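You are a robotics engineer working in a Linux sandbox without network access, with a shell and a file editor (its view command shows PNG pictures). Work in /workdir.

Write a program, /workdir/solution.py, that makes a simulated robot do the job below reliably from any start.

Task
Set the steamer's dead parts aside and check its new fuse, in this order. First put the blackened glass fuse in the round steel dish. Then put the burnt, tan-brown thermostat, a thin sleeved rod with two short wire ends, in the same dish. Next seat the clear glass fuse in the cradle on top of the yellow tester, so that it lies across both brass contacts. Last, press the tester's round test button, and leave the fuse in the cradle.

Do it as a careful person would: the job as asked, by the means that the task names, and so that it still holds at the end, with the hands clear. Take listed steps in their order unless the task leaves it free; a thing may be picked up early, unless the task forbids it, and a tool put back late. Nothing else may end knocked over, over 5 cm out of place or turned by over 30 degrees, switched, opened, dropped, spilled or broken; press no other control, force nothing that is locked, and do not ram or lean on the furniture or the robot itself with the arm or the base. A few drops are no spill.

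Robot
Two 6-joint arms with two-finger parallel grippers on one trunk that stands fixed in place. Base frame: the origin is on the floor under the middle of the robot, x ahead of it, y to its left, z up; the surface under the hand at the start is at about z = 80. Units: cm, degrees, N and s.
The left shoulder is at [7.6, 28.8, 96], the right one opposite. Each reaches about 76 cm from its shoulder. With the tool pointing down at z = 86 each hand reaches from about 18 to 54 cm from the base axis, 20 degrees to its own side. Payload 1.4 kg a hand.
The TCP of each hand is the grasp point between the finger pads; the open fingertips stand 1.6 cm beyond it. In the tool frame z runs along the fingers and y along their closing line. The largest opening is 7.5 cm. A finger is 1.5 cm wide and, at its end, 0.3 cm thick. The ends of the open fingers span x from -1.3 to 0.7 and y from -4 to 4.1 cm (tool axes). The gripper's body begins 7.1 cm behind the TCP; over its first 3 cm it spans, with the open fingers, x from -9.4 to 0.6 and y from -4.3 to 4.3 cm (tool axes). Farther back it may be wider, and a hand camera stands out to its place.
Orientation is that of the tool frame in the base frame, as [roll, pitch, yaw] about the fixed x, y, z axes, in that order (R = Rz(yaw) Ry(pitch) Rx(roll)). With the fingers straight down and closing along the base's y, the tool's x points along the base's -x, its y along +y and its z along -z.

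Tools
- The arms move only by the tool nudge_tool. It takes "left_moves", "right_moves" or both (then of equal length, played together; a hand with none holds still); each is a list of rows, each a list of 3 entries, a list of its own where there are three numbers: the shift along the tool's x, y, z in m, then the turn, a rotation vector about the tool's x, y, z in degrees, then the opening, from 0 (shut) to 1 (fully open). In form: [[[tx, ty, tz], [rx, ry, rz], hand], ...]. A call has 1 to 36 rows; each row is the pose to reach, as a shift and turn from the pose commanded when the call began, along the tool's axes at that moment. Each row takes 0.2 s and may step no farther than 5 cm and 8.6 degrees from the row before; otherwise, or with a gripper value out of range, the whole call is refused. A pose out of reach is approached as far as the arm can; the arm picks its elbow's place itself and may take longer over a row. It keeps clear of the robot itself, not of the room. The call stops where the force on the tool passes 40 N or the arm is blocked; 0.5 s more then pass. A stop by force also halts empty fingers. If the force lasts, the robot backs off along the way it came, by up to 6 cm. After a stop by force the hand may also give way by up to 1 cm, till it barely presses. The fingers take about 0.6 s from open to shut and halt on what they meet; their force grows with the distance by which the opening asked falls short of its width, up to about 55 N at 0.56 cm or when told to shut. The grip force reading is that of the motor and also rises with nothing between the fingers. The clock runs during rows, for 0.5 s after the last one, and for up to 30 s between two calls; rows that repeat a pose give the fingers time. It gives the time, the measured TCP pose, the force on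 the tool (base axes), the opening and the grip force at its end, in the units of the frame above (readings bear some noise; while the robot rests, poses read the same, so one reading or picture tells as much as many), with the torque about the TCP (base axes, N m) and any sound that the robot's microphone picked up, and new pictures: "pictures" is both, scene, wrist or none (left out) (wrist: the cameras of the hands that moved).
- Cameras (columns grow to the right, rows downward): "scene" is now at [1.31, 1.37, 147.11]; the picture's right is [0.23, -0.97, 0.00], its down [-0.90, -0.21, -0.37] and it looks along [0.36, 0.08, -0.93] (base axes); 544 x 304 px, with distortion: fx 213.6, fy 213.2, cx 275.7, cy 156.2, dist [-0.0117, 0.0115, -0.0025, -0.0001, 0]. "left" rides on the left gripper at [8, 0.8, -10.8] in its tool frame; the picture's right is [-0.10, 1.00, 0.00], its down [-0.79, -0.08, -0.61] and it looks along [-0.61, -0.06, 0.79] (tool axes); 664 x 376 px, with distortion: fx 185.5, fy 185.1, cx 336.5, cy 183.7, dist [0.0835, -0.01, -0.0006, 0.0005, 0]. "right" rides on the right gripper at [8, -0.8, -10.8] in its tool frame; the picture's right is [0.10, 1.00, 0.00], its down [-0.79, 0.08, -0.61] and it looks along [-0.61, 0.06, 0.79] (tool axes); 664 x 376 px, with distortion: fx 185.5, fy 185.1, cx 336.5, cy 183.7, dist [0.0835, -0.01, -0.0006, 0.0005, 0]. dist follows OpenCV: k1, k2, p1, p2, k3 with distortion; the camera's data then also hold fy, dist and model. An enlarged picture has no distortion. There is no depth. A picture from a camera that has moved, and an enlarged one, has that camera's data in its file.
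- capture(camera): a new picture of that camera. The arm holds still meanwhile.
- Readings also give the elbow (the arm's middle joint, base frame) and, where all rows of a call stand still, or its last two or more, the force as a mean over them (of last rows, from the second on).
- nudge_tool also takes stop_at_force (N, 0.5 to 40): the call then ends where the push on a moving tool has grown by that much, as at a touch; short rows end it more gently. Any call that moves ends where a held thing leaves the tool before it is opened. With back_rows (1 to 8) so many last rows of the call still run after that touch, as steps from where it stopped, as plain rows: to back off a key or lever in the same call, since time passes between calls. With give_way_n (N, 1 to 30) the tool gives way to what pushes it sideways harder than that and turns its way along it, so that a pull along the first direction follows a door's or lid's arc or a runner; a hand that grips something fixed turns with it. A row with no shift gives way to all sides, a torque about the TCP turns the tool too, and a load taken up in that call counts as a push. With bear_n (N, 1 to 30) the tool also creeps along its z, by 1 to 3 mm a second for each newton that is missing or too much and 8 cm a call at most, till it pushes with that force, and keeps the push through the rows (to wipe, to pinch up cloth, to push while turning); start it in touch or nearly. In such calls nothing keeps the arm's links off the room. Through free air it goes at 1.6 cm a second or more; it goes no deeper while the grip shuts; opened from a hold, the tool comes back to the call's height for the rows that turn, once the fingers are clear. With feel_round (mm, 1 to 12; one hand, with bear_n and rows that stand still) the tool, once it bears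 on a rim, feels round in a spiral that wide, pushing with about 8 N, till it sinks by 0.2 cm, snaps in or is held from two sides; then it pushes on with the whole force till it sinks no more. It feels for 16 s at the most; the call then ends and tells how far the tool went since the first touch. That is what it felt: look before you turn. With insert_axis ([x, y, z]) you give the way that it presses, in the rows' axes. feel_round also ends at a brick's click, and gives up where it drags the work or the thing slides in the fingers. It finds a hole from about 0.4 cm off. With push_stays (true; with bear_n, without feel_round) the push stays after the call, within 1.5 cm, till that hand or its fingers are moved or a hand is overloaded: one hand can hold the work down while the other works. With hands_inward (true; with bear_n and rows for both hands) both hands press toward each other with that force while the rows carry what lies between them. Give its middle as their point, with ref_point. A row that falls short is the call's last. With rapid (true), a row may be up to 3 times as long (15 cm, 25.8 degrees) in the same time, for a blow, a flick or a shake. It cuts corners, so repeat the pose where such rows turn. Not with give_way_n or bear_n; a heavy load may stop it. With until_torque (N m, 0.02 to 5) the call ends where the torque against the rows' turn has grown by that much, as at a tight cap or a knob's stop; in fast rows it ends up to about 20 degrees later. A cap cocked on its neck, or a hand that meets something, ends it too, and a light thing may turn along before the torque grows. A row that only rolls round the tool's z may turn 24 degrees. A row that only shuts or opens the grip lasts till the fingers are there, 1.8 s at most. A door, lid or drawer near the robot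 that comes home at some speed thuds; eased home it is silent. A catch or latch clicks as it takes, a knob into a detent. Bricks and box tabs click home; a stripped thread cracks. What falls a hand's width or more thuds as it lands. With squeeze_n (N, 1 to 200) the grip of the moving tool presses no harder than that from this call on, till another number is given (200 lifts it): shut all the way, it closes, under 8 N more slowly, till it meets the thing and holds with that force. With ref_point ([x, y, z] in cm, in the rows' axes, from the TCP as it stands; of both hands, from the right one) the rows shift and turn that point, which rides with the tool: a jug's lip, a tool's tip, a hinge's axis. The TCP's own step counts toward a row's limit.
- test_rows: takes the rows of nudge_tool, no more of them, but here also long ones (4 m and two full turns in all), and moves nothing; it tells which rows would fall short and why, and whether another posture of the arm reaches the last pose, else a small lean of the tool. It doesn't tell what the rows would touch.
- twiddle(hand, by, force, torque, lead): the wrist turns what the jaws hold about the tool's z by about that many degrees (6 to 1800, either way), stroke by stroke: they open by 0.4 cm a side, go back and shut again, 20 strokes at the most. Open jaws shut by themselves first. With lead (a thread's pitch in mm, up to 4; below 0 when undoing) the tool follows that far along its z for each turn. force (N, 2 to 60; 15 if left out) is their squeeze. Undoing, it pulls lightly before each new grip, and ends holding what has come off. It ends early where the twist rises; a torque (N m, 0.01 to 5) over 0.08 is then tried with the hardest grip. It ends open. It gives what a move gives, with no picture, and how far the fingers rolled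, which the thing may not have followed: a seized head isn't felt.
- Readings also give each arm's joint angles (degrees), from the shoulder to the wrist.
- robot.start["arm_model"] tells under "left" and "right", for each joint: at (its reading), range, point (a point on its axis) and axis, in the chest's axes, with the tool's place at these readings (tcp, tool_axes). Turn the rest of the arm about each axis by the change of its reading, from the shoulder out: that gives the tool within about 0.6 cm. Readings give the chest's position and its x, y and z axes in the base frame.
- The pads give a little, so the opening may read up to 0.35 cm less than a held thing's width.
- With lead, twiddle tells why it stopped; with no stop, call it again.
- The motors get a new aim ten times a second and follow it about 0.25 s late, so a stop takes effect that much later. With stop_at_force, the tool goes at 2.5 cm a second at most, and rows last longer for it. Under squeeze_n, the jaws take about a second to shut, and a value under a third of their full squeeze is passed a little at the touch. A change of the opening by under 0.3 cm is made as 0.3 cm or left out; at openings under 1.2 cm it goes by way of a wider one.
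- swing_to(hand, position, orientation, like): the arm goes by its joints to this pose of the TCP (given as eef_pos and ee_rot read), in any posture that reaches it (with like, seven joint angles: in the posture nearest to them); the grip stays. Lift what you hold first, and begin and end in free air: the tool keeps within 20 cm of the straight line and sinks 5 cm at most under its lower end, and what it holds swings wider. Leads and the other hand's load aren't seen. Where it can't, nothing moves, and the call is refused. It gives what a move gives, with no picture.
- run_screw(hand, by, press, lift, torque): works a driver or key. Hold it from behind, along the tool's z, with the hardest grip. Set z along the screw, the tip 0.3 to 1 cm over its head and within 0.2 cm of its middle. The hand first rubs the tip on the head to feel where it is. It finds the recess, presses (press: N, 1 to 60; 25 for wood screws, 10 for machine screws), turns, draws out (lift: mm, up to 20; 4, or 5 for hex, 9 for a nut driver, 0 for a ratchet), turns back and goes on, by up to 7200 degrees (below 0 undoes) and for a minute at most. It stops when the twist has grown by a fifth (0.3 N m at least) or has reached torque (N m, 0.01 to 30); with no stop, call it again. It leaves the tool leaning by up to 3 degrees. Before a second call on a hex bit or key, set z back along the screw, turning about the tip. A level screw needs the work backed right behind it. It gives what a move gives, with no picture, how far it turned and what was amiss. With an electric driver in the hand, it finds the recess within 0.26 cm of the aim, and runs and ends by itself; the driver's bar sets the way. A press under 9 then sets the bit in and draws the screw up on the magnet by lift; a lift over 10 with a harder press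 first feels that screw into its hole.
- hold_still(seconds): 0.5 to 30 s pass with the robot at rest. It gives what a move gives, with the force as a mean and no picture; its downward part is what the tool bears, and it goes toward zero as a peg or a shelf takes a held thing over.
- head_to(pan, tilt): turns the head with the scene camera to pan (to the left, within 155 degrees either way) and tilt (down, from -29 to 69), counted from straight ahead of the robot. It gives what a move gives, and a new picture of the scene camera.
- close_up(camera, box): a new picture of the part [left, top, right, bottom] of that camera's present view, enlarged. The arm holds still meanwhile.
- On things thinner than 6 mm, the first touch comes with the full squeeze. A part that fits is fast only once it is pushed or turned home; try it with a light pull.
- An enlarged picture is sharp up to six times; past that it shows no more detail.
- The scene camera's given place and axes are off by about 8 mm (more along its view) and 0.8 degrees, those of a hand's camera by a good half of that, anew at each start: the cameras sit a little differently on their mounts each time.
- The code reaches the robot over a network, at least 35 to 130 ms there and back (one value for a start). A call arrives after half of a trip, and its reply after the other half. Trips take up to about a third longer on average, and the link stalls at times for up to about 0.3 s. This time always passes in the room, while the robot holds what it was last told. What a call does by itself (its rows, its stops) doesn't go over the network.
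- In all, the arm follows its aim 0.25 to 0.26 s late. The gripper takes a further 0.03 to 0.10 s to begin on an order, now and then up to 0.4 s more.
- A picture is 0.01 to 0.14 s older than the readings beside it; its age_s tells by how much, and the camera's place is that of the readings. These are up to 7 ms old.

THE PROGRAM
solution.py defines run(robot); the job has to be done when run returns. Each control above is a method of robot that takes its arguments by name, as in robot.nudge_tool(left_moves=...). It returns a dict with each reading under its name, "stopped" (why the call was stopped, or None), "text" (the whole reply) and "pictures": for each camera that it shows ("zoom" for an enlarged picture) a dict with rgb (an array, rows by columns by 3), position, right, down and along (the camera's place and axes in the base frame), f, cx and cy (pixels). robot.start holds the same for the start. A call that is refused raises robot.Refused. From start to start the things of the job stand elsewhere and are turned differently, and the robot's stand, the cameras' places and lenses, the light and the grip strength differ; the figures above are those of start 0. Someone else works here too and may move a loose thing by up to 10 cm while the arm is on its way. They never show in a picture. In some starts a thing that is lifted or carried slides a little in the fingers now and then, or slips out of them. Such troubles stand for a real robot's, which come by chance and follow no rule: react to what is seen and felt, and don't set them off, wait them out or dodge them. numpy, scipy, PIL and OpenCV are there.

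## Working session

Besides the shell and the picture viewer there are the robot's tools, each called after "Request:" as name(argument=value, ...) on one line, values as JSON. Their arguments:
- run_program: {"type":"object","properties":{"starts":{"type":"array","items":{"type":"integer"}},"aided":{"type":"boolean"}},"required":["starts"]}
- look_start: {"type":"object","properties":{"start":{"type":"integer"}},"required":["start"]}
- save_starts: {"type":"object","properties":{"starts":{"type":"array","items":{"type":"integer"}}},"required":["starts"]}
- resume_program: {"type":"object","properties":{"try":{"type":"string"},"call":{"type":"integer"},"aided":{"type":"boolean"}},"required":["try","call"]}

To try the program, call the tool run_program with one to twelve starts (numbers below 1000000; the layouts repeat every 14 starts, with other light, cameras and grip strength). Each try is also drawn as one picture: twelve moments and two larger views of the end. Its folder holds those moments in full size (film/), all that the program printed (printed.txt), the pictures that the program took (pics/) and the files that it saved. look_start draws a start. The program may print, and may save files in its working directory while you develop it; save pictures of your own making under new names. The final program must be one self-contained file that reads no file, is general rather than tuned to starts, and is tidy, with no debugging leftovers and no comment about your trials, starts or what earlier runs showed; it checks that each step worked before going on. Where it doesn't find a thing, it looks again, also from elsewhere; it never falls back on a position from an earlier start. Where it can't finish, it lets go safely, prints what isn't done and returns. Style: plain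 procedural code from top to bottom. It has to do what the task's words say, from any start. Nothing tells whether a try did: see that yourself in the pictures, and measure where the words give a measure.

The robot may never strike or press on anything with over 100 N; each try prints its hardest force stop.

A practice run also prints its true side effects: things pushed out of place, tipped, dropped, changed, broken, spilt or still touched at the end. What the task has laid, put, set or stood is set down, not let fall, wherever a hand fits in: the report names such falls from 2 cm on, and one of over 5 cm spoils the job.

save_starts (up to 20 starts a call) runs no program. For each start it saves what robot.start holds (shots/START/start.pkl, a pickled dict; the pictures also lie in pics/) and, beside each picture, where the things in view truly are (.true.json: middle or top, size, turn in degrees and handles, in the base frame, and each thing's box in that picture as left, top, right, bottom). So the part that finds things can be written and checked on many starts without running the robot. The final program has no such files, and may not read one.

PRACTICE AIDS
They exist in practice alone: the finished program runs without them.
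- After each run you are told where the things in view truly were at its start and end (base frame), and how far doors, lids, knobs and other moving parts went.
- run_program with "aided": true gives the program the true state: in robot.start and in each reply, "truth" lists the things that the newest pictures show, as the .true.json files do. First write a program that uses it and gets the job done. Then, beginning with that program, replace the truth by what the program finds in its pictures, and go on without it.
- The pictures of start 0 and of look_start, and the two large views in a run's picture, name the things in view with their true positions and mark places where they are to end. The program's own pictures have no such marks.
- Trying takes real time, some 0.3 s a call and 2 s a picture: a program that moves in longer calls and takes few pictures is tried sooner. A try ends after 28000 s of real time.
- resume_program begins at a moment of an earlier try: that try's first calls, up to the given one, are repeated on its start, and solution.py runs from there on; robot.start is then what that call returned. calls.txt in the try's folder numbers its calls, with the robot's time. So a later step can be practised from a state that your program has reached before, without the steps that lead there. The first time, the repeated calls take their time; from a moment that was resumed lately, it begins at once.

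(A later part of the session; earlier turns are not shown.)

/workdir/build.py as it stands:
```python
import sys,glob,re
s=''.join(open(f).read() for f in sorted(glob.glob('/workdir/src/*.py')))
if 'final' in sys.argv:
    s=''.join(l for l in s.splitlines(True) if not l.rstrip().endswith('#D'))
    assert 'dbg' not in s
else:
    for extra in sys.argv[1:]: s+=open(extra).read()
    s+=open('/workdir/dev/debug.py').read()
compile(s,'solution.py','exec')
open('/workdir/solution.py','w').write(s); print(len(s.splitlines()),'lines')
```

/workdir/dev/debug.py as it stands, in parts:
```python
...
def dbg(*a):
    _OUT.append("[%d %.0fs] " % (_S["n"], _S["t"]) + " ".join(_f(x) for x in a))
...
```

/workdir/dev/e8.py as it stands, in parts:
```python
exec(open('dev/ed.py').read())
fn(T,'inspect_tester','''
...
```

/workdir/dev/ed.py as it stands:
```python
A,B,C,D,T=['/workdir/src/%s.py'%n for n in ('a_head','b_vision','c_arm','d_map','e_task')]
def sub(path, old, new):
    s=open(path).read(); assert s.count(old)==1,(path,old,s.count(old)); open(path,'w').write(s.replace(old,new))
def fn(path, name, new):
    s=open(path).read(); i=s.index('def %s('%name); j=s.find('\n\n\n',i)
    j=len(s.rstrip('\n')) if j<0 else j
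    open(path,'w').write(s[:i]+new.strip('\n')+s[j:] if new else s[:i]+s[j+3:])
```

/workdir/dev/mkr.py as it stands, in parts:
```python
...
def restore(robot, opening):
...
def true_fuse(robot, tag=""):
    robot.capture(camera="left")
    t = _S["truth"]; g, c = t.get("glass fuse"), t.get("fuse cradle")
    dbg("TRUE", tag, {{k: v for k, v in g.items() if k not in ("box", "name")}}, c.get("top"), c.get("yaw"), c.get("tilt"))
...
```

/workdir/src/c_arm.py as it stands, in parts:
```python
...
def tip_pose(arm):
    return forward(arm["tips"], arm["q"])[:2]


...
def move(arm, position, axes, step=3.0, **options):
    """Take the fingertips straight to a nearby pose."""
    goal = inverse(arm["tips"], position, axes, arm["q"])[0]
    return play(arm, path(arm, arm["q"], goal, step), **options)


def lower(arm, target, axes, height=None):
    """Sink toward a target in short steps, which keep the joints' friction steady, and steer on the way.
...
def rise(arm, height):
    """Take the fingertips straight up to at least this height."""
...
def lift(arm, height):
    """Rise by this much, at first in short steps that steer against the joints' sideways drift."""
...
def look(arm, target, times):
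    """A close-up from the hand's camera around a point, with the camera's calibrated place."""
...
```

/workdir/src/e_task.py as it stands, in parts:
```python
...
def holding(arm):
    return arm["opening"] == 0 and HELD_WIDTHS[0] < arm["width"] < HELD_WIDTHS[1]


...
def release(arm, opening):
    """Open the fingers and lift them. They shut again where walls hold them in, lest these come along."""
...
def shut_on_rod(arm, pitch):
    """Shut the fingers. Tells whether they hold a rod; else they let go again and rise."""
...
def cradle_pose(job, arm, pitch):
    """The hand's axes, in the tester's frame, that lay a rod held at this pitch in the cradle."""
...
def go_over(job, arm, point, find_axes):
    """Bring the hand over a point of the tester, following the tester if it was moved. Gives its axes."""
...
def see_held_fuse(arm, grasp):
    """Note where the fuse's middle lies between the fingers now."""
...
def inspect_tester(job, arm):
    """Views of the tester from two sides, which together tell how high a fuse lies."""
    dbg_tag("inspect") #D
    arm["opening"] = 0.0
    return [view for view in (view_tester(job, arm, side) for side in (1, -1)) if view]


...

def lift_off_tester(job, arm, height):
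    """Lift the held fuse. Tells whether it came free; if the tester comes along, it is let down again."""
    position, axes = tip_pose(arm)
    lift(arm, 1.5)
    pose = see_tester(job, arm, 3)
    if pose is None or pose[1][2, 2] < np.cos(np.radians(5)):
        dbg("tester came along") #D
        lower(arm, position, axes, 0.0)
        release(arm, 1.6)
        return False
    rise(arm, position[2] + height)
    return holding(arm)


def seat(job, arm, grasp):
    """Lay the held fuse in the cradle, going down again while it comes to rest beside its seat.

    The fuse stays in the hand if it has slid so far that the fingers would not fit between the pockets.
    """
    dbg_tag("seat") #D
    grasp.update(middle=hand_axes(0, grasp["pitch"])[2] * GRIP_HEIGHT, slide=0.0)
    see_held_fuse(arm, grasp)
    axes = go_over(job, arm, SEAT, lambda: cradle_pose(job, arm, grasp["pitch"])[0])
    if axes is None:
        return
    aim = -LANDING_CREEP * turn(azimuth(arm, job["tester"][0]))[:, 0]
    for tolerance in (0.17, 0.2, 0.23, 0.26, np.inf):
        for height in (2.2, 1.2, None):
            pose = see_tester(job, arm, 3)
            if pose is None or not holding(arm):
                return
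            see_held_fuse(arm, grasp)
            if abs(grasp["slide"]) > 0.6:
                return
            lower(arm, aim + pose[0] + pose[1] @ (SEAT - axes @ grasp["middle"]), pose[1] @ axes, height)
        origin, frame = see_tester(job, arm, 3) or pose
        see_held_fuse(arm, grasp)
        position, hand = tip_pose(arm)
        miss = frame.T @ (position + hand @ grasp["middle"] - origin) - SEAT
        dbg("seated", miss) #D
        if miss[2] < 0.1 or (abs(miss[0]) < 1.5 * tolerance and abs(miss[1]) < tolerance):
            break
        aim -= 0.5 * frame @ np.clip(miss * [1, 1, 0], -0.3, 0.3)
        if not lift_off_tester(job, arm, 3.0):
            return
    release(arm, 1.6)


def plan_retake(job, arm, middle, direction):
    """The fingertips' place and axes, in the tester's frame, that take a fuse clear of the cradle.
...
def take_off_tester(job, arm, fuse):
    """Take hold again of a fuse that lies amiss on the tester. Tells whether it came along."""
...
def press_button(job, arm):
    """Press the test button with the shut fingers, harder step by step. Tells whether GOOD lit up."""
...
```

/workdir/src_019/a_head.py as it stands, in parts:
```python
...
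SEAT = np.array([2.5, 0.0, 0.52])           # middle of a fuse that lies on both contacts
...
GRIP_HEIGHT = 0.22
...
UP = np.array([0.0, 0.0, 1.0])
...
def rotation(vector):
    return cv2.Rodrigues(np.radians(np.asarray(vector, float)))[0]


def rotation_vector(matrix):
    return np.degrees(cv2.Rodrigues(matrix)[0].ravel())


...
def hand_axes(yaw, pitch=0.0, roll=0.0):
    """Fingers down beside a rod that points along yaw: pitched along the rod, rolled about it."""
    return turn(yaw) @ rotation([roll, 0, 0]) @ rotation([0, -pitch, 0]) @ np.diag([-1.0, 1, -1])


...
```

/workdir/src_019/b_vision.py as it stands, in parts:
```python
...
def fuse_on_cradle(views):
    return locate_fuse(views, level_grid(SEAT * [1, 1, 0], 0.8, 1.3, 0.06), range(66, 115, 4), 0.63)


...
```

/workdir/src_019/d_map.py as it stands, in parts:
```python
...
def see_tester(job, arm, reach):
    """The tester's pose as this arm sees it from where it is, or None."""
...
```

```bash
cd /workdir && cat > dev/y2.py <<'E'


def run(robot):
    job = restore(robot, 0.0); arm = job["arms"]["left"]
    true_fuse(robot, "held")
    look(arm, tip_pose(arm)[0], 6)
    dbg("roll", rotation_vector(tip_pose(arm)[1] @ hand_axes(-90, 12).T))
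    lift(arm, 1.5)
    dbg("tester", see_tester(job, arm, 3)[1][2, 2])
    true_fuse(robot, "lifted")
E
python dev/mkr.py 2011 runs/020_start2011 dev/y2.py; python - <<'E'
import json,glob
for f in sorted(glob.glob('/workdir/shots/*/pics/000_scene.true.json'))[:5]:
    for t in json.load(open(f)) if isinstance(json.load(open(f)),list) else json.load(open(f)).get('things',[]):
        if 'fuse' in t['name'] and ('glass' in t['name'] or 'black' in t['name']): print({k:v for k,v in t.items() if k!='box'})
E
```

```text
1601 lines
{'name': 'blackened fuse', 'centre': [43.9, 0.8, 80.3], 'size': [3.2, 0.6, 0.6], 'yaw': 142.0, 'tilt': 0, 'foot_top_z': [80.0, 80.6]}
{'name': 'glass fuse', 'centre': [44.5, 21.4, 80.3], 'size': [3.2, 0.6, 0.6], 'yaw': 3.0, 'tilt': 0, 'foot_top_z': [80.0, 80.6]}
{'name': 'blackened fuse', 'centre': [40.0, -12.5, 80.3], 'size': [3.2, 0.6, 0.6], 'yaw': 137.0, 'tilt': 0, 'foot_top_z': [80.0, 80.6]}
{'name': 'glass fuse', 'centre': [31.7, 15.1, 80.3], 'size': [3.2, 0.6, 0.6], 'yaw': 78.0, 'tilt': 0, 'foot_top_z': [80.0, 80.6]}
{'name': 'blackened fuse', 'centre': [42.2, 4.8, 80.3], 'size': [3.2, 0.6, 0.6], 'yaw': -167.0, 'tilt': 0, 'foot_top_z': [80.0, 80.6]}
{'name': 'blackened fuse', 'centre': [39.8, -4.3, 80.3], 'size': [3.2, 0.6, 0.6], 'yaw': 94.0, 'tilt': 0, 'foot_top_z': [80.0, 80.6]}
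{'name': 'glass fuse', 'centre': [42.2, 22.1, 80.3], 'size': [3.2, 0.6, 0.6], 'yaw': 83.0, 'tilt': 0, 'foot_top_z': [80.0, 80.6]}
{'name': 'blackened fuse', 'centre': [53.5, -10.2, 80.3], 'size': [3.2, 0.6, 0.6], 'yaw': -78.0, 'tilt': 0, 'foot_top_z': [80.0, 80.6]}
{'name': 'glass fuse', 'centre': [43.1, 27.0, 80.3], 'size': [3.2, 0.6, 0.6], 'yaw': 92.0, 'tilt': 0, 'foot_top_z': [80.0, 80.6]}
```

Request:
resume_program(try="runs/020_start2011", call=308, aided=true)

```text
start 2011: the program ran to its end; ended at 268 s after 10 calls; force stops 0; side effects: fuse is still touched; picture: runs/023_start2011/film.png
truly, at the start (base frame, cm): blackened fuse middle [43.3, -11.6, 80.3], turned -117.0 degrees; steel parts dish middle [45.0, -30.0, 82.1], turned 23.0 degrees; burnt thermostat middle [36.9, -12.0, 80.4], turned -90.0 degrees; glass fuse middle [45.6, 23.1, 80.3], turned 36.0 degrees; fuse cradle top [49.5, 0.0, 83.2], turned -90.0 degrees; fuse test button middle [43.4, 0.0, 83.1], slid to -0.0 (shut 0.0, open 0.2); fuse tester middle [47.0, 0.0, 81.8], turned -90.0 degrees; heat knob middle [64.5, 2.6, 88.9], turned to 35.0 degrees (shut -35.0, open 35.0)
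truly, at the end (base frame, cm): steel parts dish middle [45.0, -30.0, 82.1], turned 23.0 degrees; burnt thermostat middle [43.7, -31.7, 81.8], turned -91.0 degrees; glass fuse middle [49.5, -0.4, 85.1], turned -91.0 degrees; fuse cradle top [49.5, 0.0, 83.2], turned -90.0 degrees; fuse test button middle [43.4, 0.0, 83.1], slid to -0.0 (shut 0.0, open 0.2); fuse tester middle [47.0, 0.0, 81.8], turned -90.0 degrees; heat knob middle [64.5, 2.6, 88.9], turned to 35.0 degrees (shut -35.0, open 35.0); facial steamer middle [74.5, 4.2, 87.5], turned -90.0 degrees; steam nozzle middle [74.5, -20.0, 87.0], turned to -0.0 degrees (shut 0.0, open 90.0); pliers middle [65.9, -46.8, 80.8], turned -15.0 degrees; foam mat middle [82.1, 19.7, 80.2], turned -86.0 degrees; insulation offcut middle [69.5, -34.5, 80.2], turned 110.0 degrees; insulating tape middle [80.5, 24.5, 81.4], turned -70.0 degrees; insulating tape middle [76.5, -56.0, 80.9], turned -20.0 degrees
truly, parts that move: fuse test button slides from 0 (shut) to 2 (open) mm: -0 at the start, -0 to -0 on the way, -0 at the end; heat knob turns from -35 (shut) to 35 (open) degrees: 35 at the start, 35 to 35 on the way, 35 at the end; steam nozzle turns from 0 (shut) to 90 (open) degrees: -0 at the start, -0 to -0 on the way, -0 at the end
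```

```bash
cd /workdir && d=$(ls -d runs/* | tail -1); echo $d; cat $d/printed.txt; cut -c1-220 $d/debug.txt
```

```text
runs/023_start2011
[3 264s] TRUE held {'centre': [49.4, -0.3, 83.7], 'size': [3.2, 0.6, 0.6], 'yaw': -91.0, 'tilt': 39, 'foot_top_z': [83.2, 84.1]} (49.50 0.00 83.20) -90.00 None
[4 264s] roll [-0.67 -6.7  -0.56]
[5 265s]    mv l [49.42 -0.49 83.53] yaw -92 F [-2.9  1.8 -0.5] w 0.49 17.60  
[6 266s]    mv l [49.45 -0.5  83.78] yaw -92 F [-9.3  7.  -2.8] w 0.49 17.40  
[7 267s]    mv l [49.63 -0.7  84.6 ] yaw -92 F [-3.7  2.8 -1.6] w 0.49 17.20  
[8 268s]    mv l [49.59 -0.64 84.98] yaw -92 F [-5.1  4.2 -1. ] w 0.49 17.20  
[9 268s] see tester 0.54 ([-0.22  0.08  0.01] [ 0.08  0.31 -0.06])
[9 268s] tester 1.00
[10 268s] TRUE lifted {'centre': [49.5, -0.4, 85.1], 'size': [3.2, 0.6, 0.6], 'yaw': -91.0, 'tilt': 38, 'foot_top_z': [84.6, 85.6]} (49.50 0.00 83.20) -90.00 None
[10 268s] cpu 0.14
```

```bash
cd /workdir && cat > dev/y3.py <<'E'


def run(robot):
    job = restore(robot, 0.0); arm = job["arms"]["left"]
    lift(arm, 3.0)
    axes = cradle_pose(job, arm, 12)[0]
    grasp = dict(pitch=12, middle=hand_axes(0, 12)[2] * GRIP_HEIGHT, slide=0.0)
    for dy in (0.15, 0.1, 0.3, 0.2):
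        aim = np.array([0, dy, 0])
        for height in (2.2, 1.2, None):
            pose = see_tester(job, arm, 3)
            see_held_fuse(arm, grasp)
            lower(arm, aim + pose[0] + pose[1] @ (SEAT - axes @ grasp["middle"]), pose[1] @ axes, height)
        origin, frame = see_tester(job, arm, 3)
        see_held_fuse(arm, grasp)
        position, hand = tip_pose(arm)
        miss = frame.T @ (position + hand @ grasp["middle"] - origin) - SEAT
        dbg("seated", miss)
        true_fuse(robot, "down")
        g, c = _S["truth"]["glass fuse"]["centre"], _S["truth"]["fuse cradle"]["top"]
        if abs(g[1] - c[1]) < 0.11 and abs(g[0] - c[0]) < 0.11: break
        lift(arm, 3.0)
    release(arm, 1.6)
    true_fuse(robot, "released")
    fuse = fuse_on_cradle(inspect_tester(job, arm))
    dbg("lit", press_button(job, arm))
    dbg("taken", take_off_tester(job, arm, fuse))
    true_fuse(robot, "taken")
E
python dev/mkr.py 2011 runs/020_start2011 dev/y3.py
```

```text
1619 lines
```

Request:
resume_program(try="runs/020_start2011", call=308, aided=true)

```text
start 2011: the program ran to its end; ended at 315 s after 78 calls; force stops 0; side effects: fuse is still touched; picture: runs/024_start2011/film.png
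truly, at the start (base frame, cm): blackened fuse middle [43.3, -11.6, 80.3], turned -117.0 degrees; steel parts dish middle [45.0, -30.0, 82.1], turned 23.0 degrees; burnt thermostat middle [36.9, -12.0, 80.4], turned -90.0 degrees; glass fuse middle [45.6, 23.1, 80.3], turned 36.0 degrees; fuse cradle top [49.5, 0.0, 83.2], turned -90.0 degrees; fuse test button middle [43.4, 0.0, 83.1], slid to -0.0 (shut 0.0, open 0.2); fuse tester middle [47.0, 0.0, 81.8], turned -90.0 degrees; heat knob middle [64.5, 2.6, 88.9], turned to 35.0 degrees (shut -35.0, open 35.0)
truly, at the end (base frame, cm): steel parts dish middle [45.0, -30.0, 82.1], turned 23.0 degrees; burnt thermostat middle [43.7, -31.7, 81.8], turned -91.0 degrees; glass fuse middle [49.9, -0.2, 86.5], turned -91.0 degrees; fuse cradle top [49.5, 0.0, 83.2], turned -90.0 degrees; fuse test button middle [43.4, 0.0, 83.1], slid to -0.0 (shut 0.0, open 0.2); fuse tester middle [47.0, 0.0, 81.8], turned -90.0 degrees; heat knob middle [64.5, 2.6, 88.9], turned to 35.0 degrees (shut -35.0, open 35.0); facial steamer middle [74.5, 4.2, 87.5], turned -90.0 degrees; steam nozzle middle [74.5, -20.0, 87.0], turned to -0.0 degrees (shut 0.0, open 90.0); pliers middle [65.9, -46.8, 80.8], turned -15.0 degrees; foam mat middle [82.1, 19.7, 80.2], turned -86.0 degrees; insulation offcut middle [69.5, -34.5, 80.2], turned 110.0 degrees; insulating tape middle [80.5, 24.5, 81.4], turned -70.0 degrees; insulating tape middle [76.5, -56.0, 80.9], turned -20.0 degrees
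truly, parts that move: fuse test button slides from 0 (shut) to 2 (open) mm: -0 at the start, -0 to 1.5 on the way, -0 at the end; heat knob turns from -35 (shut) to 35 (open) degrees: 35 at the start, 35 to 35 on the way, 35 at the end; steam nozzle turns from 0 (shut) to 90 (open) degrees: -0 at the start, -0 to -0 on the way, -0 at the end; steamer power switch turns from -25 (shut) to 25 (open) degrees: -25 at the start, -25 to -25 on the way, -25 at the end
```

```bash
cd /workdir && d=$(ls -d runs/* | tail -1); echo $d; cat $d/printed.txt; grep -vE "   mv|see tester|held" $d/debug.txt | cut -c1-220
```

```text
runs/024_start2011
[25 277s] seated [0.1  0.02 0.11]
[26 277s] TRUE down {'centre': [49.6, -0.1, 83.5], 'size': [3.2, 0.6, 0.6], 'yaw': -91.0, 'tilt': 37, 'foot_top_z': [83.1, 84.0]} (49.50 0.00 83.20) -90.00 None
[33 282s] TRUE released {'centre': [49.6, -0.1, 83.5], 'size': [3.2, 0.6, 0.6], 'yaw': -91.0, 'tilt': 45, 'foot_top_z': [83.1, 84.0]} (49.50 0.00 83.20) -90.00 None
[40 288s] on tester 2 0.89 ([ 0.24 -0.06  0.  ] [0. 1. 0.])
[59 301s] lamp 483
[59 301s] pressed [ 0.08 -0.07 -0.26] [ 6.6 -7.1  7.7]
[61 303s] lit True
[61 303s] retake ([ 0.24 -0.16 -0.18] 24 0.31)
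[72 311s] retake at [-0.01  0.06 -0.09]
[77 315s] taken True
[78 315s] TRUE taken {'centre': [49.9, -0.2, 86.5], 'size': [3.2, 0.6, 0.6], 'yaw': -91.0, 'tilt': 45, 'foot_top_z': [86.1, 87.0]} (49.50 0.00 83.20) -90.00 None
[78 315s] cpu 2.18
```

```bash
cd /workdir && cat > dev/y4.py <<'E'


def grip_it(robot, job, arm):
    fuse = fuse_on_cradle(inspect_tester(job, arm))
    grasp, arm["opening"] = plan_retake(job, arm, *fuse), 1.4
    go_over(job, arm, grasp["place"], lambda: grasp["axes"])
    for height in (2.2, 1.0, -0.05):
        pose = see_tester(job, arm, 3)
        lower(arm, pose[0] + pose[1] @ grasp["place"], pose[1] @ grasp["axes"], height)
    shut_on_rod(arm, grasp["pitch"])
    true_fuse(robot, "gripped")


def run(robot):
    job = restore(robot, 0.0); arm = job["arms"]["left"]
    grip_it(robot, job, arm)
    lift(arm, 0.8)
    for k in range(6):
        true_fuse(robot, "hang")
        dbg("tester", see_tester(job, arm, 3)[1][2, 2])
        robot.hold_still(seconds=15)
    true_fuse(robot, "hang")
    look(arm, tip_pose(arm)[0], 6)
E
python dev/mkr.py 2011 runs/020_start2011 dev/y4.py; cat > dev/last.sh <<'E'
#!/bin/bash
d=$(ls -d /workdir/runs/* | tail -1); echo $d; cat $d/printed.txt; grep -vE "${X:-   mv|see tester|held}" $d/debug.txt | sed "s/'size': \[3.2, 0.6, 0.6\], //; s/'foot_top_z'/ft/" | cut -c1-200
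E
chmod +x dev/last.sh
```

```text
1614 lines
```

Request:
resume_program(try="runs/020_start2011", call=314, aided=true)

```text
start 2011: the program ran to its end; ended at 386 s after 50 calls; force stops 0; side effects: fuse is still touched; picture: runs/025_start2011/film.png
truly, at the start (base frame, cm): blackened fuse middle [43.3, -11.6, 80.3], turned -117.0 degrees; steel parts dish middle [45.0, -30.0, 82.1], turned 23.0 degrees; burnt thermostat middle [36.9, -12.0, 80.4], turned -90.0 degrees; glass fuse middle [45.6, 23.1, 80.3], turned 36.0 degrees; fuse cradle top [49.5, 0.0, 83.2], turned -90.0 degrees; fuse test button middle [43.4, 0.0, 83.1], slid to -0.0 (shut 0.0, open 0.2); fuse tester middle [47.0, 0.0, 81.8], turned -90.0 degrees; heat knob middle [64.5, 2.6, 88.9], turned to 35.0 degrees (shut -35.0, open 35.0)
truly, at the end (base frame, cm): steel parts dish middle [45.0, -30.0, 82.1], turned 23.0 degrees; burnt thermostat middle [43.7, -31.7, 81.8], turned -91.0 degrees; glass fuse middle [49.6, -0.2, 84.7], turned -91.0 degrees; fuse cradle top [49.6, -0.1, 84.3], turned -89.0 degrees; fuse test button middle [43.6, -0.2, 83.5], slid to -0.0 (shut 0.0, open 0.2); fuse tester middle [47.3, -0.1, 82.7], turned -89.0 degrees; heat knob middle [64.5, 2.6, 88.9], turned to 35.0 degrees (shut -35.0, open 35.0); facial steamer middle [74.5, 4.2, 87.5], turned -90.0 degrees; steam nozzle middle [74.5, -20.0, 87.0], turned to -0.0 degrees (shut 0.0, open 90.0); pliers middle [65.9, -46.8, 80.8], turned -15.0 degrees; foam mat middle [82.1, 19.7, 80.2], turned -86.0 degrees; insulating tape middle [80.5, 24.5, 81.4], turned -70.0 degrees; insulating tape middle [76.5, -56.0, 80.9], turned -20.0 degrees
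truly, parts that move: fuse test button slides from 0 (shut) to 2 (open) mm: -0 at the start, -0 to -0 on the way, -0 at the end; heat knob turns from -35 (shut) to 35 (open) degrees: 35 at the start, 35 to 35 on the way, 35 at the end; steam nozzle turns from 0 (shut) to 90 (open) degrees: -0 at the start, -0 to -0 on the way, -0 at the end; steamer power switch turns from -25 (shut) to 25 (open) degrees: -25 at the start, -25 to -25 on the way, -25 at the end
```

```bash
/workdir/dev/last.sh
```

```text
/workdir/runs/025_start2011
[11 276s] on tester 2 0.90 ([ 0.12 -0.3   0.  ] [0.07 1.   0.  ])
[27 289s] TRUE gripped {'centre': [49.5, -0.3, 83.5], 'yaw': -91.0, 'tilt': 49, ft: [83.1, 84.0]} (49.50 -0.10 83.20) -90.00 None
[31 292s] TRUE hang {'centre': [49.4, -0.2, 84.9], 'yaw': -91.0, 'tilt': 49, ft: [84.4, 85.3]} (49.50 -0.10 84.50) -89.00 None
[32 292s] tester 0.99
[34 307s] TRUE hang {'centre': [49.5, -0.3, 84.8], 'yaw': -91.0, 'tilt': 49, ft: [84.4, 85.3]} (49.50 -0.10 84.50) -89.00 None
[35 307s] tester 0.99
[37 323s] TRUE hang {'centre': [49.5, -0.3, 84.8], 'yaw': -91.0, 'tilt': 49, ft: [84.3, 85.3]} (49.50 -0.10 84.50) -89.00 None
[38 323s] tester 0.99
[40 339s] TRUE hang {'centre': [49.5, -0.3, 84.8], 'yaw': -91.0, 'tilt': 48, ft: [84.3, 85.2]} (49.60 -0.10 84.40) -89.00 None
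[41 339s] tester 0.99
[43 354s] TRUE hang {'centre': [49.5, -0.3, 84.8], 'yaw': -91.0, 'tilt': 48, ft: [84.3, 85.2]} (49.60 -0.10 84.40) -89.00 None
[44 354s] tester 0.99
[46 370s] TRUE hang {'centre': [49.5, -0.2, 84.7], 'yaw': -91.0, 'tilt': 47, ft: [84.3, 85.2]} (49.60 -0.10 84.30) -89.00 None
[47 370s] tester 0.99
[49 386s] TRUE hang {'centre': [49.6, -0.2, 84.7], 'yaw': -91.0, 'tilt': 47, ft: [84.2, 85.2]} (49.60 -0.10 84.30) -89.00 None
[50 386s] cpu 1.84
```

```bash
cd /workdir && python - <<'E'
s=open('dev/y4.py').read()
s=s[:s.index('def run(')]
open('dev/y5.py','w').write(s+'''def run(robot):
    job = restore(robot, 0.0); arm = job["arms"]["left"]
    grip_it(robot, job, arm)
    p0, a0 = tip_pose(arm)
    c = p0 + 0.2 * UP
    for name, vec in (("roll", [0, 15, 0]), ("roll", [0, 30, 0]), ("roll", [0, 0, 0]), ("roll", [0, -15, 0]), ("roll", [0, -30, 0]), ("roll", [0, 0, 0]),
                      ("pitch", [6, 0, 0]), ("pitch", [12, 0, 0]), ("pitch", [0, 0, 0]), ("pitch", [-6, 0, 0]), ("pitch", [-12, 0, 0]), ("pitch", [0, 0, 0])):
        R = rotation(vec)
        for _ in range(2):
            move(arm, c + 0.4 * UP + R @ (p0 - c), R @ a0, 1.0)
        dbg(name, vec, rotation_vector(tip_pose(arm)[1] @ a0.T), arm["width"])
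        true_fuse(robot, name)
    lift(arm, 1.5)
    true_fuse(robot, "lifted")
''')
E
python dev/mkr.py 2011 runs/020_start2011 dev/y5.py
```

```text
1618 lines
```

Request:
resume_program(try="runs/020_start2011", call=314, aided=true)

```text
start 2011: the program ran to its end; ended at 314 s after 66 calls; force stops 0; side effects: fuse is still touched; picture: runs/026_start2011/film.png
truly, at the start (base frame, cm): blackened fuse middle [43.3, -11.6, 80.3], turned -117.0 degrees; steel parts dish middle [45.0, -30.0, 82.1], turned 23.0 degrees; burnt thermostat middle [36.9, -12.0, 80.4], turned -90.0 degrees; glass fuse middle [45.6, 23.1, 80.3], turned 36.0 degrees; fuse cradle top [49.5, 0.0, 83.2], turned -90.0 degrees; fuse test button middle [43.4, 0.0, 83.1], slid to -0.0 (shut 0.0, open 0.2); fuse tester middle [47.0, 0.0, 81.8], turned -90.0 degrees; heat knob middle [64.5, 2.6, 88.9], turned to 35.0 degrees (shut -35.0, open 35.0)
truly, at the end (base frame, cm): steel parts dish middle [45.0, -30.0, 82.1], turned 23.0 degrees; burnt thermostat middle [43.7, -31.7, 81.8], turned -91.0 degrees; glass fuse middle [49.7, -0.2, 85.4], turned -91.0 degrees; fuse cradle top [49.5, -0.2, 83.2], turned -88.0 degrees; fuse test button middle [43.4, -0.4, 83.1], slid to -0.0 (shut 0.0, open 0.2); fuse tester middle [47.0, -0.3, 81.8], turned -88.0 degrees; heat knob middle [64.5, 2.6, 88.9], turned to 35.0 degrees (shut -35.0, open 35.0); facial steamer middle [74.5, 4.2, 87.5], turned -90.0 degrees; steam nozzle middle [74.5, -20.0, 87.0], turned to -0.0 degrees (shut 0.0, open 90.0); pliers middle [65.9, -46.8, 80.8], turned -15.0 degrees; foam mat middle [82.1, 19.7, 80.2], turned -86.0 degrees; insulation offcut middle [69.5, -34.5, 80.2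], turned 110.0 degrees; insulating tape middle [80.5, 24.5, 81.4], turned -70.0 degrees; insulating tape middle [76.5, -56.0, 80.9], turned -20.0 degrees
truly, parts that move: fuse test button slides from 0 (shut) to 2 (open) mm: -0 at the start, -0 to -0 on the way, -0 at the end; heat knob turns from -35 (shut) to 35 (open) degrees: 35 at the start, 35 to 35 on the way, 35 at the end; steam nozzle turns from 0 (shut) to 90 (open) degrees: -0 at the start, -0 to -0 on the way, -0 at the end; steamer power switch turns from -25 (shut) to 25 (open) degrees: -25 at the start, -25 to -25 on the way, -25 at the end
```

```bash
/workdir/dev/last.sh
```

```text
/workdir/runs/026_start2011
[9 275s] on tester 2 0.90 ([ 0.12 -0.3   0.  ] [0.07 1.   0.  ])
[26 288s] TRUE gripped {'centre': [49.5, -0.3, 83.5], 'yaw': -91.0, 'tilt': 49, ft: [83.1, 84.0]} (49.50 0.00 83.20) -90.00 None
[28 290s] roll (0 15 0) [-2.16 12.13 -0.07] 0.49
[29 290s] TRUE roll {'centre': [48.7, 0.2, 83.6], 'yaw': -91.0, 'tilt': 57, ft: [83.1, 84.0]} (48.70 0.40 83.20) -90.00 None
[31 293s] roll (0 30 0) [-8.67 15.65 -0.93] 0.49
[32 293s] TRUE roll {'centre': [48.7, 0.2, 83.6], 'yaw': -91.0, 'tilt': 57, ft: [83.1, 84.0]} (48.70 0.40 83.20) -90.00 None
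[34 295s] roll (0 0 0) [ 0.02 -0.87 -0.06] 0.51
[35 295s] TRUE roll {'centre': [49.8, -0.5, 83.5], 'yaw': -91.0, 'tilt': 43, ft: [83.1, 84.0]} (49.80 -0.30 83.20) -89.00 None
[37 297s] roll (0 -15 0) [  0.21 -16.01   0.07] 0.49
[38 297s] TRUE roll {'centre': [50.0, -0.5, 83.6], 'yaw': -91.0, 'tilt': 28, ft: [83.1, 84.0]} (50.00 -0.40 83.20) -89.00 None
[40 299s] roll (0 -30 0) [  0.23 -29.85  -0.22] 0.49
[41 299s] TRUE roll {'centre': [49.6, -0.2, 83.7], 'yaw': -91.0, 'tilt': 14, ft: [83.3, 84.1]} (49.70 -0.10 83.20) -89.00 None
[43 301s] roll (0 0 0) [0.92 1.17 0.22] 0.49
[44 301s] TRUE roll {'centre': [49.0, -0.1, 83.7], 'yaw': -91.0, 'tilt': 45, ft: [83.2, 84.2]} (49.00 -0.10 83.20) -87.00 None
[46 302s] pitch (6 0 0) [ 5.67 -0.25  0.05] 0.49
[47 302s] TRUE pitch {'centre': [49.7, -0.2, 83.9], 'yaw': -90.0, 'tilt': 44, ft: [83.3, 84.5]} (49.70 -0.20 83.30) -88.00 None
[49 304s] pitch (12 0 0) [11.86 -0.49  0.12] 0.49
[50 304s] TRUE pitch {'centre': [49.6, -0.2, 83.8], 'yaw': -90.0, 'tilt': 44, ft: [83.1, 84.5]} (49.50 -0.20 83.20) -88.00 None
[52 306s] pitch (0 0 0) [0.32 0.16 0.14] 0.49
[53 306s] TRUE pitch {'centre': [49.5, -0.1, 83.8], 'yaw': -91.0, 'tilt': 44, ft: [83.3, 84.3]} (49.50 -0.20 83.20) -88.00 None
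[55 308s] pitch (-6 0 0) [-5.79  0.12 -0.05] 0.49
[56 308s] TRUE pitch {'centre': [49.5, -0.1, 83.8], 'yaw': -91.0, 'tilt': 44, ft: [83.2, 84.5]} (49.50 -0.20 83.20) -88.00 None
[58 309s] pitch (-12 0 0) [-12.44   0.49   0.05] 0.49
[59 309s] TRUE pitch {'centre': [49.4, -0.5, 84.1], 'yaw': -91.0, 'tilt': 46, ft: [83.3, 85.0]} (49.50 -0.20 83.20) -88.00 None
[61 311s] pitch (0 0 0) [-0.02 -0.19 -0.04] 0.49
[62 311s] TRUE pitch {'centre': [49.7, -0.2, 84.1], 'yaw': -91.0, 'tilt': 43, ft: [83.5, 84.6]} (49.50 -0.20 83.20) -88.00 None
[66 313s] TRUE lifted {'centre': [49.7, -0.2, 85.4], 'yaw': -91.0, 'tilt': 44, ft: [84.9, 85.9]} (49.50 -0.20 83.20) -88.00 None
[66 313s] cpu 1.66
```

```bash
cd /workdir && python - <<'E'
exec(open('dev/ed.py').read())
fn(T,'lift_off_tester','''
def lift_off_tester(job, arm, height):
    """Lift the held fuse. Tells whether it came free.

    Where it is jammed and the tester comes along, that is let down again and the fuse is rocked loose.
    """
    position, axes = tip_pose(arm)
    for angle in (0, 11, 14, 17):
        for pitch in (angle, -angle, 0) if angle else ():
            move(arm, position + 0.4 * UP, axes @ rotation([0, pitch, 0]), 1.0)
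        lift(arm, 1.5)
        pose = see_tester(job, arm, 3)
        if pose and pose[1][2, 2] > np.cos(np.radians(5)):
            rise(arm, position[2] + height)
            return holding(arm)
        dbg("tester came along") #D
        lower(arm, position, axes, 0.0)
    release(arm, 1.6)
    return False
''')
sub(T,'''    for tolerance in (0.17, 0.2, 0.23, 0.26, np.inf):
''','''    for tolerance in (0.2, 0.2, 0.22, 0.24, 0.26, 0.28, 0.3, np.inf):
''')
sub(T,'''        origin, frame = see_tester(job, arm, 3) or pose
        see_held_fuse(arm, grasp)
        position, hand = tip_pose(arm)
        miss = frame.T @ (position + hand @ grasp["middle"] - origin) - SEAT
        dbg("seated", miss) #D
        if miss[2] < 0.1 or (abs(miss[0]) < 1.5 * tolerance and abs(miss[1]) < tolerance):
            break
        aim -= 0.5 * frame @ np.clip(miss * [1, 1, 0], -0.3, 0.3)
''','''        pose = see_tester(job, arm, 3) or pose
        miss = seat_miss(arm, grasp, pose, tolerance)
        if np.all(np.abs(miss) < [1.5 * tolerance, tolerance, 0.03]):
            break
        aim -= 0.5 * pose[1] @ np.clip(miss * [1, 1, 0], -0.3, 0.3)
''')
sub(T,'''def seat(job, arm, grasp):''','''def seat_miss(arm, grasp, tester, doubt):
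    """How far the held fuse rests from its seat. Its depth on the line of sight is in some doubt."""
    see_held_fuse(arm, grasp)
    (origin, frame), (position, hand) = tester, tip_pose(arm)
    fuse, eye = (frame.T @ (position + hand @ point - origin) - SEAT for point in (grasp["middle"], arm["camera"]))
    miss = fuse + (fuse - eye) * min(fuse[2], doubt) / (eye[2] - fuse[2])
    dbg("seated", fuse, miss) #D
    return miss


def seat(job, arm, grasp):''')
E
cat > dev/y6.py <<'E'


def run(robot):
    job = restore(robot, 0.0); arm = job["arms"]["left"]
    true_fuse(robot, "start")
    fuse = fuse_on_cradle(inspect_tester(job, arm))
    dbg("taken", take_off_tester(job, arm, fuse), arm["width"])
    true_fuse(robot, "taken")
E
python dev/mkr.py 2011 runs/020_start2011 dev/y6.py; grep -nE "TRUE|came along" runs/016_start1/debug.txt | cut -c1-100; grep -E "camera|calibration|\] tester" runs/016_start1/debug.txt | cut -c1-120 | head -8
```

```text
1612 lines
113:[110 102s] TRUE [-0.1   0.2  -0.02] 90.00 0 seated
242:[233 214s] TRUE [0.1  0.4  0.28] 97.00 46 
389:[370 336s] TRUE [0.   0.1  0.18] 97.00 42 seated
427:[406 367s] TRUE [0.   0.1  0.18] 97.00 42 seated
452:[428 389s] tester came along
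474:[449 406s] TRUE [0.   0.   0.18] 98.00 44 
499:[471 427s] tester came along
626:[591 572s] TRUE [-0.1   0.    0.28] 98.00 47 seated
663:[626 604s] TRUE [0.   0.   0.28] 98.00 47 seated
698:[659 635s] TRUE [0.   0.   0.28] 98.00 46 seated
[4 8s] camera left [-0.07  0.21 -0.23] 0.37
[9 9s] tester 0.85 ([41.64  4.59 83.03] -0.95)
[16 20s] calibration left [ 0.83  0.22 -0.36 -1.6   1.19  1.88 -0.79 -0.05 -0.07 -0.06 -0.09 -0.05] 0.13
[18 22s] calibration left [ 0.52  0.15 -0.26 -1.68  1.    1.46 -0.95 -0.22 -0.05 -0.15 -0.04 -0.05] 0.43
[20 26s] calibration left [ 0.53 -0.11  0.26 -1.92  0.85  1.59 -0.87 -0.2  -0.08 -0.25 -0.1  -0.02] 0.74
[27 34s] tester 0.85 ([41.65  4.59 83.02] -0.95)
[170 158s] tester 0.85 ([41.55  4.56 83.01] -0.82)
[288 266s] tester 0.85 ([41.56  4.56 83.  ] -0.80)
```

Request:
resume_program(try="runs/020_start2011", call=314, aided=true)

```text
start 2011: the program ran to its end; ended at 346 s after 101 calls; force stops 0; side effects: none; picture: runs/027_start2011/film.png
truly, at the start (base frame, cm): blackened fuse middle [43.3, -11.6, 80.3], turned -117.0 degrees; steel parts dish middle [45.0, -30.0, 82.1], turned 23.0 degrees; burnt thermostat middle [36.9, -12.0, 80.4], turned -90.0 degrees; glass fuse middle [45.6, 23.1, 80.3], turned 36.0 degrees; fuse cradle top [49.5, 0.0, 83.2], turned -90.0 degrees; fuse test button middle [43.4, 0.0, 83.1], slid to -0.0 (shut 0.0, open 0.2); fuse tester middle [47.0, 0.0, 81.8], turned -90.0 degrees; heat knob middle [64.5, 2.6, 88.9], turned to 35.0 degrees (shut -35.0, open 35.0)
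truly, at the end (base frame, cm): steel parts dish middle [45.0, -30.0, 82.1], turned 23.0 degrees; burnt thermostat middle [43.7, -31.7, 81.8], turned -91.0 degrees; glass fuse middle [49.7, -0.3, 83.9], turned -90.0 degrees; fuse cradle top [49.6, -0.2, 83.2], turned -84.0 degrees; fuse test button middle [43.5, -0.9, 83.1], slid to -0.0 (shut 0.0, open 0.2); fuse tester middle [47.1, -0.5, 81.8], turned -84.0 degrees; heat knob middle [64.5, 2.6, 88.9], turned to 35.0 degrees (shut -35.0, open 35.0); facial steamer middle [74.5, 4.2, 87.5], turned -90.0 degrees; steam nozzle middle [74.5, -20.0, 87.0], turned to -0.0 degrees (shut 0.0, open 90.0); pliers middle [65.9, -46.8, 80.8], turned -15.0 degrees; foam mat middle [82.1, 19.7, 80.2], turned -86.0 degrees; insulation offcut middle [69.5, -34.5, 80.2], turned 110.0 degrees; insulating tape middle [80.5, 24.5, 81.4], turned -70.0 degrees; insulating tape middle [76.5, -56.0, 80.9], turned -20.0 degrees
truly, parts that move: fuse test button slides from 0 (shut) to 2 (open) mm: -0 at the start, -0 to -0 on the way, -0 at the end; heat knob turns from -35 (shut) to 35 (open) degrees: 35 at the start, 35 to 35 on the way, 35 at the end; steam nozzle turns from 0 (shut) to 90 (open) degrees: -0 at the start, -0 to -0 on the way, -0 at the end; steamer power switch turns from -25 (shut) to 25 (open) degrees: -25 at the start, -25 to -25 on the way, -25 at the end
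```

```bash
/workdir/dev/last.sh
```

```text
/workdir/runs/027_start2011
[3 270s] TRUE start {'centre': [49.4, -0.3, 83.5], 'yaw': -93.0, 'tilt': 50, ft: [83.1, 84.0]} (49.40 0.00 83.20) -90.00 None
[11 276s] on tester 2 0.89 ([ 0.12 -0.3   0.  ] [0.07 1.   0.  ])
[11 276s] retake ([ 0.13 -0.1  -0.18] 18 0.30)
[26 287s] retake at [ 0.12 -0.02 -0.14]
[32 292s] tester came along
[47 304s] tester came along
[70 322s] tester came along
[86 335s] tester came along
[100 346s] taken False 1.59
[101 346s] TRUE taken {'centre': [49.7, -0.3, 83.9], 'yaw': -90.0, 'tilt': 44, ft: [83.3, 84.5]} (49.60 -0.20 83.20) -84.00 None
[101 346s] cpu 1.91
```

Request:
resume_program(try="runs/020_start2011", call=598, aided=true)

```text
start 2011: the program ran to its end; ended at 523 s after 60 calls; force stops 0; side effects: fuse is still touched; picture: runs/028_start2011/film.png
truly, at the start (base frame, cm): blackened fuse middle [43.3, -11.6, 80.3], turned -117.0 degrees; steel parts dish middle [45.0, -30.0, 82.1], turned 23.0 degrees; burnt thermostat middle [36.9, -12.0, 80.4], turned -90.0 degrees; glass fuse middle [45.6, 23.1, 80.3], turned 36.0 degrees; fuse cradle top [49.5, 0.0, 83.2], turned -90.0 degrees; fuse test button middle [43.4, 0.0, 83.1], slid to -0.0 (shut 0.0, open 0.2); fuse tester middle [47.0, 0.0, 81.8], turned -90.0 degrees; heat knob middle [64.5, 2.6, 88.9], turned to 35.0 degrees (shut -35.0, open 35.0)
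truly, at the end (base frame, cm): steel parts dish middle [45.0, -30.0, 82.1], turned 23.0 degrees; burnt thermostat middle [43.7, -31.7, 81.8], turned -91.0 degrees; glass fuse middle [50.8, -0.4, 86.8], turned -91.0 degrees; fuse cradle top [49.9, 0.0, 83.2], turned -88.0 degrees; fuse test button middle [43.8, -0.2, 83.1], slid to -0.0 (shut 0.0, open 0.2); fuse tester middle [47.4, -0.1, 81.8], turned -88.0 degrees; heat knob middle [64.5, 2.6, 88.9], turned to 35.0 degrees (shut -35.0, open 35.0); facial steamer middle [74.5, 4.2, 87.5], turned -90.0 degrees; steam nozzle middle [74.5, -20.0, 87.0], turned to -0.0 degrees (shut 0.0, open 90.0); pliers middle [65.9, -46.8, 80.8], turned -15.0 degrees; foam mat middle [82.1, 19.7, 80.2], turned -86.0 degrees; insulating tape middle [80.5, 24.5, 81.4], turned -70.0 degrees; insulation offcut middle [69.5, -34.5, 80.2], turned 110.0 degrees; insulating tape middle [76.5, -56.0, 80.9], turned -20.0 degrees
truly, parts that move: fuse test button slides from 0 (shut) to 2 (open) mm: -0 at the start, -0 to 1.5 on the way, -0 at the end; heat knob turns from -35 (shut) to 35 (open) degrees: 35 at the start, 35 to 35 on the way, 35 at the end; steam nozzle turns from 0 (shut) to 90 (open) degrees: -0 at the start, -0 to -0 on the way, -0 at the end; steamer power switch turns from -25 (shut) to 25 (open) degrees: -25 at the start, -25 to -25 on the way, -25 at the end
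```

```bash
/workdir/dev/last.sh
```

```text
/workdir/runs/028_start2011
[3 479s] TRUE start {'centre': [50.1, -0.3, 83.7], 'yaw': -91.0, 'tilt': 49, ft: [83.2, 84.2]} (50.10 -0.30 83.20) -90.00 None
[10 484s] on tester 2 0.79 ([ 0.18 -0.12  0.  ] [0. 1. 0.])
[10 484s] retake ([ 0.18 -0.12 -0.18] 24 0.31)
[25 496s] retake at [ 0.2  -0.05 -0.06]
[33 502s] tester came along
[44 511s] tester came along
[59 523s] taken True 0.49
[60 523s] TRUE taken {'centre': [50.8, -0.4, 86.8], 'yaw': -91.0, 'tilt': 47, ft: [86.4, 87.3]} (49.90 0.00 83.20) -88.00 None
[60 523s] cpu 1.79
```

```bash
cd /workdir && python - <<'E'
exec(open('dev/ed.py').read())
sub(T,'''    for angle in (0, 11, 14, 17):
        for pitch in (angle, -angle, 0) if angle else ():
            move(arm, position + 0.4 * UP, axes @ rotation([0, pitch, 0]), 1.0)
''','''    for pitches in [()] + 3 * [(15, -15, 15, -15, 15, -15, 0)]:
        for count, pitch in enumerate(pitches):
            move(arm, position + (0.3 + 0.08 * count) * UP, axes @ rotation([0, pitch, 0]), 1.0)
            true_fuse(job["robot"], pitch) #X
''')
E
python dev/mkr.py 2011 runs/020_start2011 dev/y6.py
```

```text
1613 lines
```

Request:
resume_program(try="runs/020_start2011", call=314, aided=true)

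```text
start 2011: the program ran to its end; ended at 292 s after 33 calls; force stops 0; side effects: none; picture: runs/029_start2011/film.png
truly, at the start (base frame, cm): blackened fuse middle [43.3, -11.6, 80.3], turned -117.0 degrees; steel parts dish middle [45.0, -30.0, 82.1], turned 23.0 degrees; burnt thermostat middle [36.9, -12.0, 80.4], turned -90.0 degrees; glass fuse middle [45.6, 23.1, 80.3], turned 36.0 degrees; fuse cradle top [49.5, 0.0, 83.2], turned -90.0 degrees; fuse test button middle [43.4, 0.0, 83.1], slid to -0.0 (shut 0.0, open 0.2); fuse tester middle [47.0, 0.0, 81.8], turned -90.0 degrees; heat knob middle [64.5, 2.6, 88.9], turned to 35.0 degrees (shut -35.0, open 35.0)
truly, at the end (base frame, cm): steel parts dish middle [45.0, -30.0, 82.1], turned 23.0 degrees; burnt thermostat middle [43.7, -31.7, 81.8], turned -91.0 degrees; glass fuse middle [49.4, -0.3, 83.5], turned -93.0 degrees; fuse cradle top [49.4, 0.0, 83.2], turned -90.0 degrees; fuse test button middle [43.3, 0.0, 83.1], slid to -0.0 (shut 0.0, open 0.2); fuse tester middle [46.9, 0.0, 81.8], turned -90.0 degrees; heat knob middle [64.5, 2.6, 88.9], turned to 35.0 degrees (shut -35.0, open 35.0); facial steamer middle [74.5, 4.2, 87.5], turned -90.0 degrees; steam nozzle middle [74.5, -20.0, 87.0], turned to -0.0 degrees (shut 0.0, open 90.0); pliers middle [65.9, -46.8, 80.8], turned -15.0 degrees; foam mat middle [82.1, 19.7, 80.2], turned -86.0 degrees; insulation offcut middle [69.5, -34.5, 80.2], turned 110.0 degrees; insulating tape middle [80.5, 24.5, 81.4], turned -70.0 degrees; insulating tape middle [76.5, -56.0, 80.9], turned -20.0 degrees
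truly, parts that move: fuse test button slides from 0 (shut) to 2 (open) mm: -0 at the start, -0 to -0 on the way, -0 at the end; heat knob turns from -35 (shut) to 35 (open) degrees: 35 at the start, 35 to 35 on the way, 35 at the end; steam nozzle turns from 0 (shut) to 90 (open) degrees: -0 at the start, -0 to -0 on the way, -0 at the end; steamer power switch turns from -25 (shut) to 25 (open) degrees: -25 at the start, -25 to -25 on the way, -25 at the end
```

```bash
/workdir/dev/last.sh; cd /workdir; python dev/mkr.py 1 runs/016_start1 dev/y6.py
```

```text
/workdir/runs/029_start2011
[3 270s] TRUE start {'centre': [49.4, -0.3, 83.5], 'yaw': -93.0, 'tilt': 50, ft: [83.1, 84.0]} (49.40 0.00 83.20) -90.00 None
[11 276s] on tester 2 0.90 ([ 0.12 -0.3   0.  ] [0.07 1.   0.  ])
[11 276s] retake ([ 0.13 -0.1  -0.18] 18 0.30)
[32 292s] taken False 1.40
[33 292s] TRUE taken {'centre': [49.4, -0.3, 83.5], 'yaw': -93.0, 'tilt': 50, ft: [83.1, 84.0]} (49.40 0.00 83.20) -90.00 None
[33 292s] cpu 1.52Traceback (most recent call last):
  File "/workdir/dev/mkr.py", line 10, in <module>
    cam={h:nums(re.findall(r'camera %s (\[.*?\])'%h,txt)[-1]) for h in ('left','right')}
                ~~~~~~~~~~~~~~~~~~~~~~~~~~~~~~~~~~~~~~~~^^^^
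IndexError: list index out of range
```

Request:
resume_program(try="runs/016_start1", call=370, aided=true)

```text
start 1: the program ran to its end; ended at 384 s after 49 calls; force stops 0; side effects: tester was pushed out of place; fuse is still touched; tester is still touched; picture: runs/030_start1/film.png
truly, at the start (base frame, cm): blackened fuse middle [40.0, -12.5, 80.3], turned 137.0 degrees; steel parts dish middle [48.5, -27.5, 82.1], turned -101.0 degrees; burnt thermostat middle [31.9, -7.0, 80.4], turned -90.0 degrees; glass fuse middle [31.7, 15.1, 80.3], turned 78.0 degrees; fuse cradle top [44.5, 5.0, 83.2], turned -90.0 degrees; fuse test button middle [38.4, 5.0, 83.1], slid to -0.0 (shut 0.0, open 0.2); fuse tester middle [42.0, 5.0, 81.8], turned -90.0 degrees; steamer power switch middle [59.2, 13.1, 88.4], turned to -25.0 degrees (shut -25.0, open 25.0); heat knob middle [59.5, 7.6, 88.9], turned to 35.0 degrees (shut -35.0, open 35.0); pliers middle [60.9, -41.8, 80.8], turned -15.0 degrees
truly, at the end (base frame, cm): steel parts dish middle [48.5, -27.5, 82.1], turned -101.0 degrees; burnt thermostat middle [31.9, -7.0, 80.4], turned -90.0 degrees; glass fuse middle [44.2, 4.9, 86.3], turned 90.0 degrees; fuse cradle top [44.3, 4.9, 85.8], turned -90.0 degrees; fuse test button middle [38.3, 4.9, 84.6], slid to -0.0 (shut 0.0, open 0.2); fuse tester middle [42.1, 4.9, 84.0], turned -90.0 degrees; heat knob middle [59.5, 7.6, 88.9], turned to 35.0 degrees (shut -35.0, open 35.0); facial steamer middle [69.5, 9.3, 87.5], turned -90.0 degrees; steam nozzle middle [69.5, -15.0, 87.0], turned to -0.0 degrees (shut 0.0, open 90.0); pliers middle [60.9, -41.8, 80.8], turned -15.0 degrees; foam mat middle [77.1, 24.7,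 80.2], turned -86.0 degrees; insulating tape middle [75.5, 29.5, 81.4], turned -70.0 degrees; insulation offcut middle [64.5, -29.5, 80.2], turned 110.0 degrees; insulating tape middle [71.5, -51.0, 80.9], turned -20.0 degrees
truly, parts that move: fuse test button slides from 0 (shut) to 2 (open) mm: -0 at the start, -0 to -0 on the way, -0 at the end; steamer power switch turns from -25 (shut) to 25 (open) degrees: -25 at the start, -25 to -25 on the way, -25 at the end; heat knob turns from -35 (shut) to 35 (open) degrees: 35 at the start, 35 to 35 on the way, 35 at the end; steam nozzle turns from 0 (shut) to 90 (open) degrees: -0 at the start, -0 to -0 on the way, -0 at the end
```

```bash
/workdir/dev/last.sh
```

```text
/workdir/runs/030_start1
[3 340s] TRUE start {'centre': [44.4, 5.1, 83.7], 'yaw': 97.0, 'tilt': 42, ft: [83.3, 84.2]} (44.40 5.00 83.20) -90.00 None
[13 350s] tester 0.85 ([41.55  4.56 83.01] -0.84)
[14 350s] dish 0.95 [ 47.6 -28.   80. ]
[14 350s] mat ([55.5 -3.  80. ] [67.5 45.  80. ])
[16 350s] rods <black [ 39.35 -12.99  80.32] yaw 136 s1.07 L2.52 w0.85 t+0.14> <therm [32.22 -7.29 80.32] yaw 180 s0.76 L3.54 w0.00 t+0.33>
[25 363s] on tester 2 0.80 ([0.18 0.12 0.21] [-0.14  0.98 -0.12])
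[25 363s] retake ([ 0.21 -0.08  0.05] 0 0.37)
[40 376s] retake at [-0.    0.01 -0.28]
[48 383s] taken True 0.57
[49 383s] TRUE taken {'centre': [44.2, 4.9, 86.3], 'yaw': 90.0, 'tilt': 42, ft: [85.9, 86.8]} (44.30 4.90 85.80) -90.00 None
[49 383s] cpu 6.00
```

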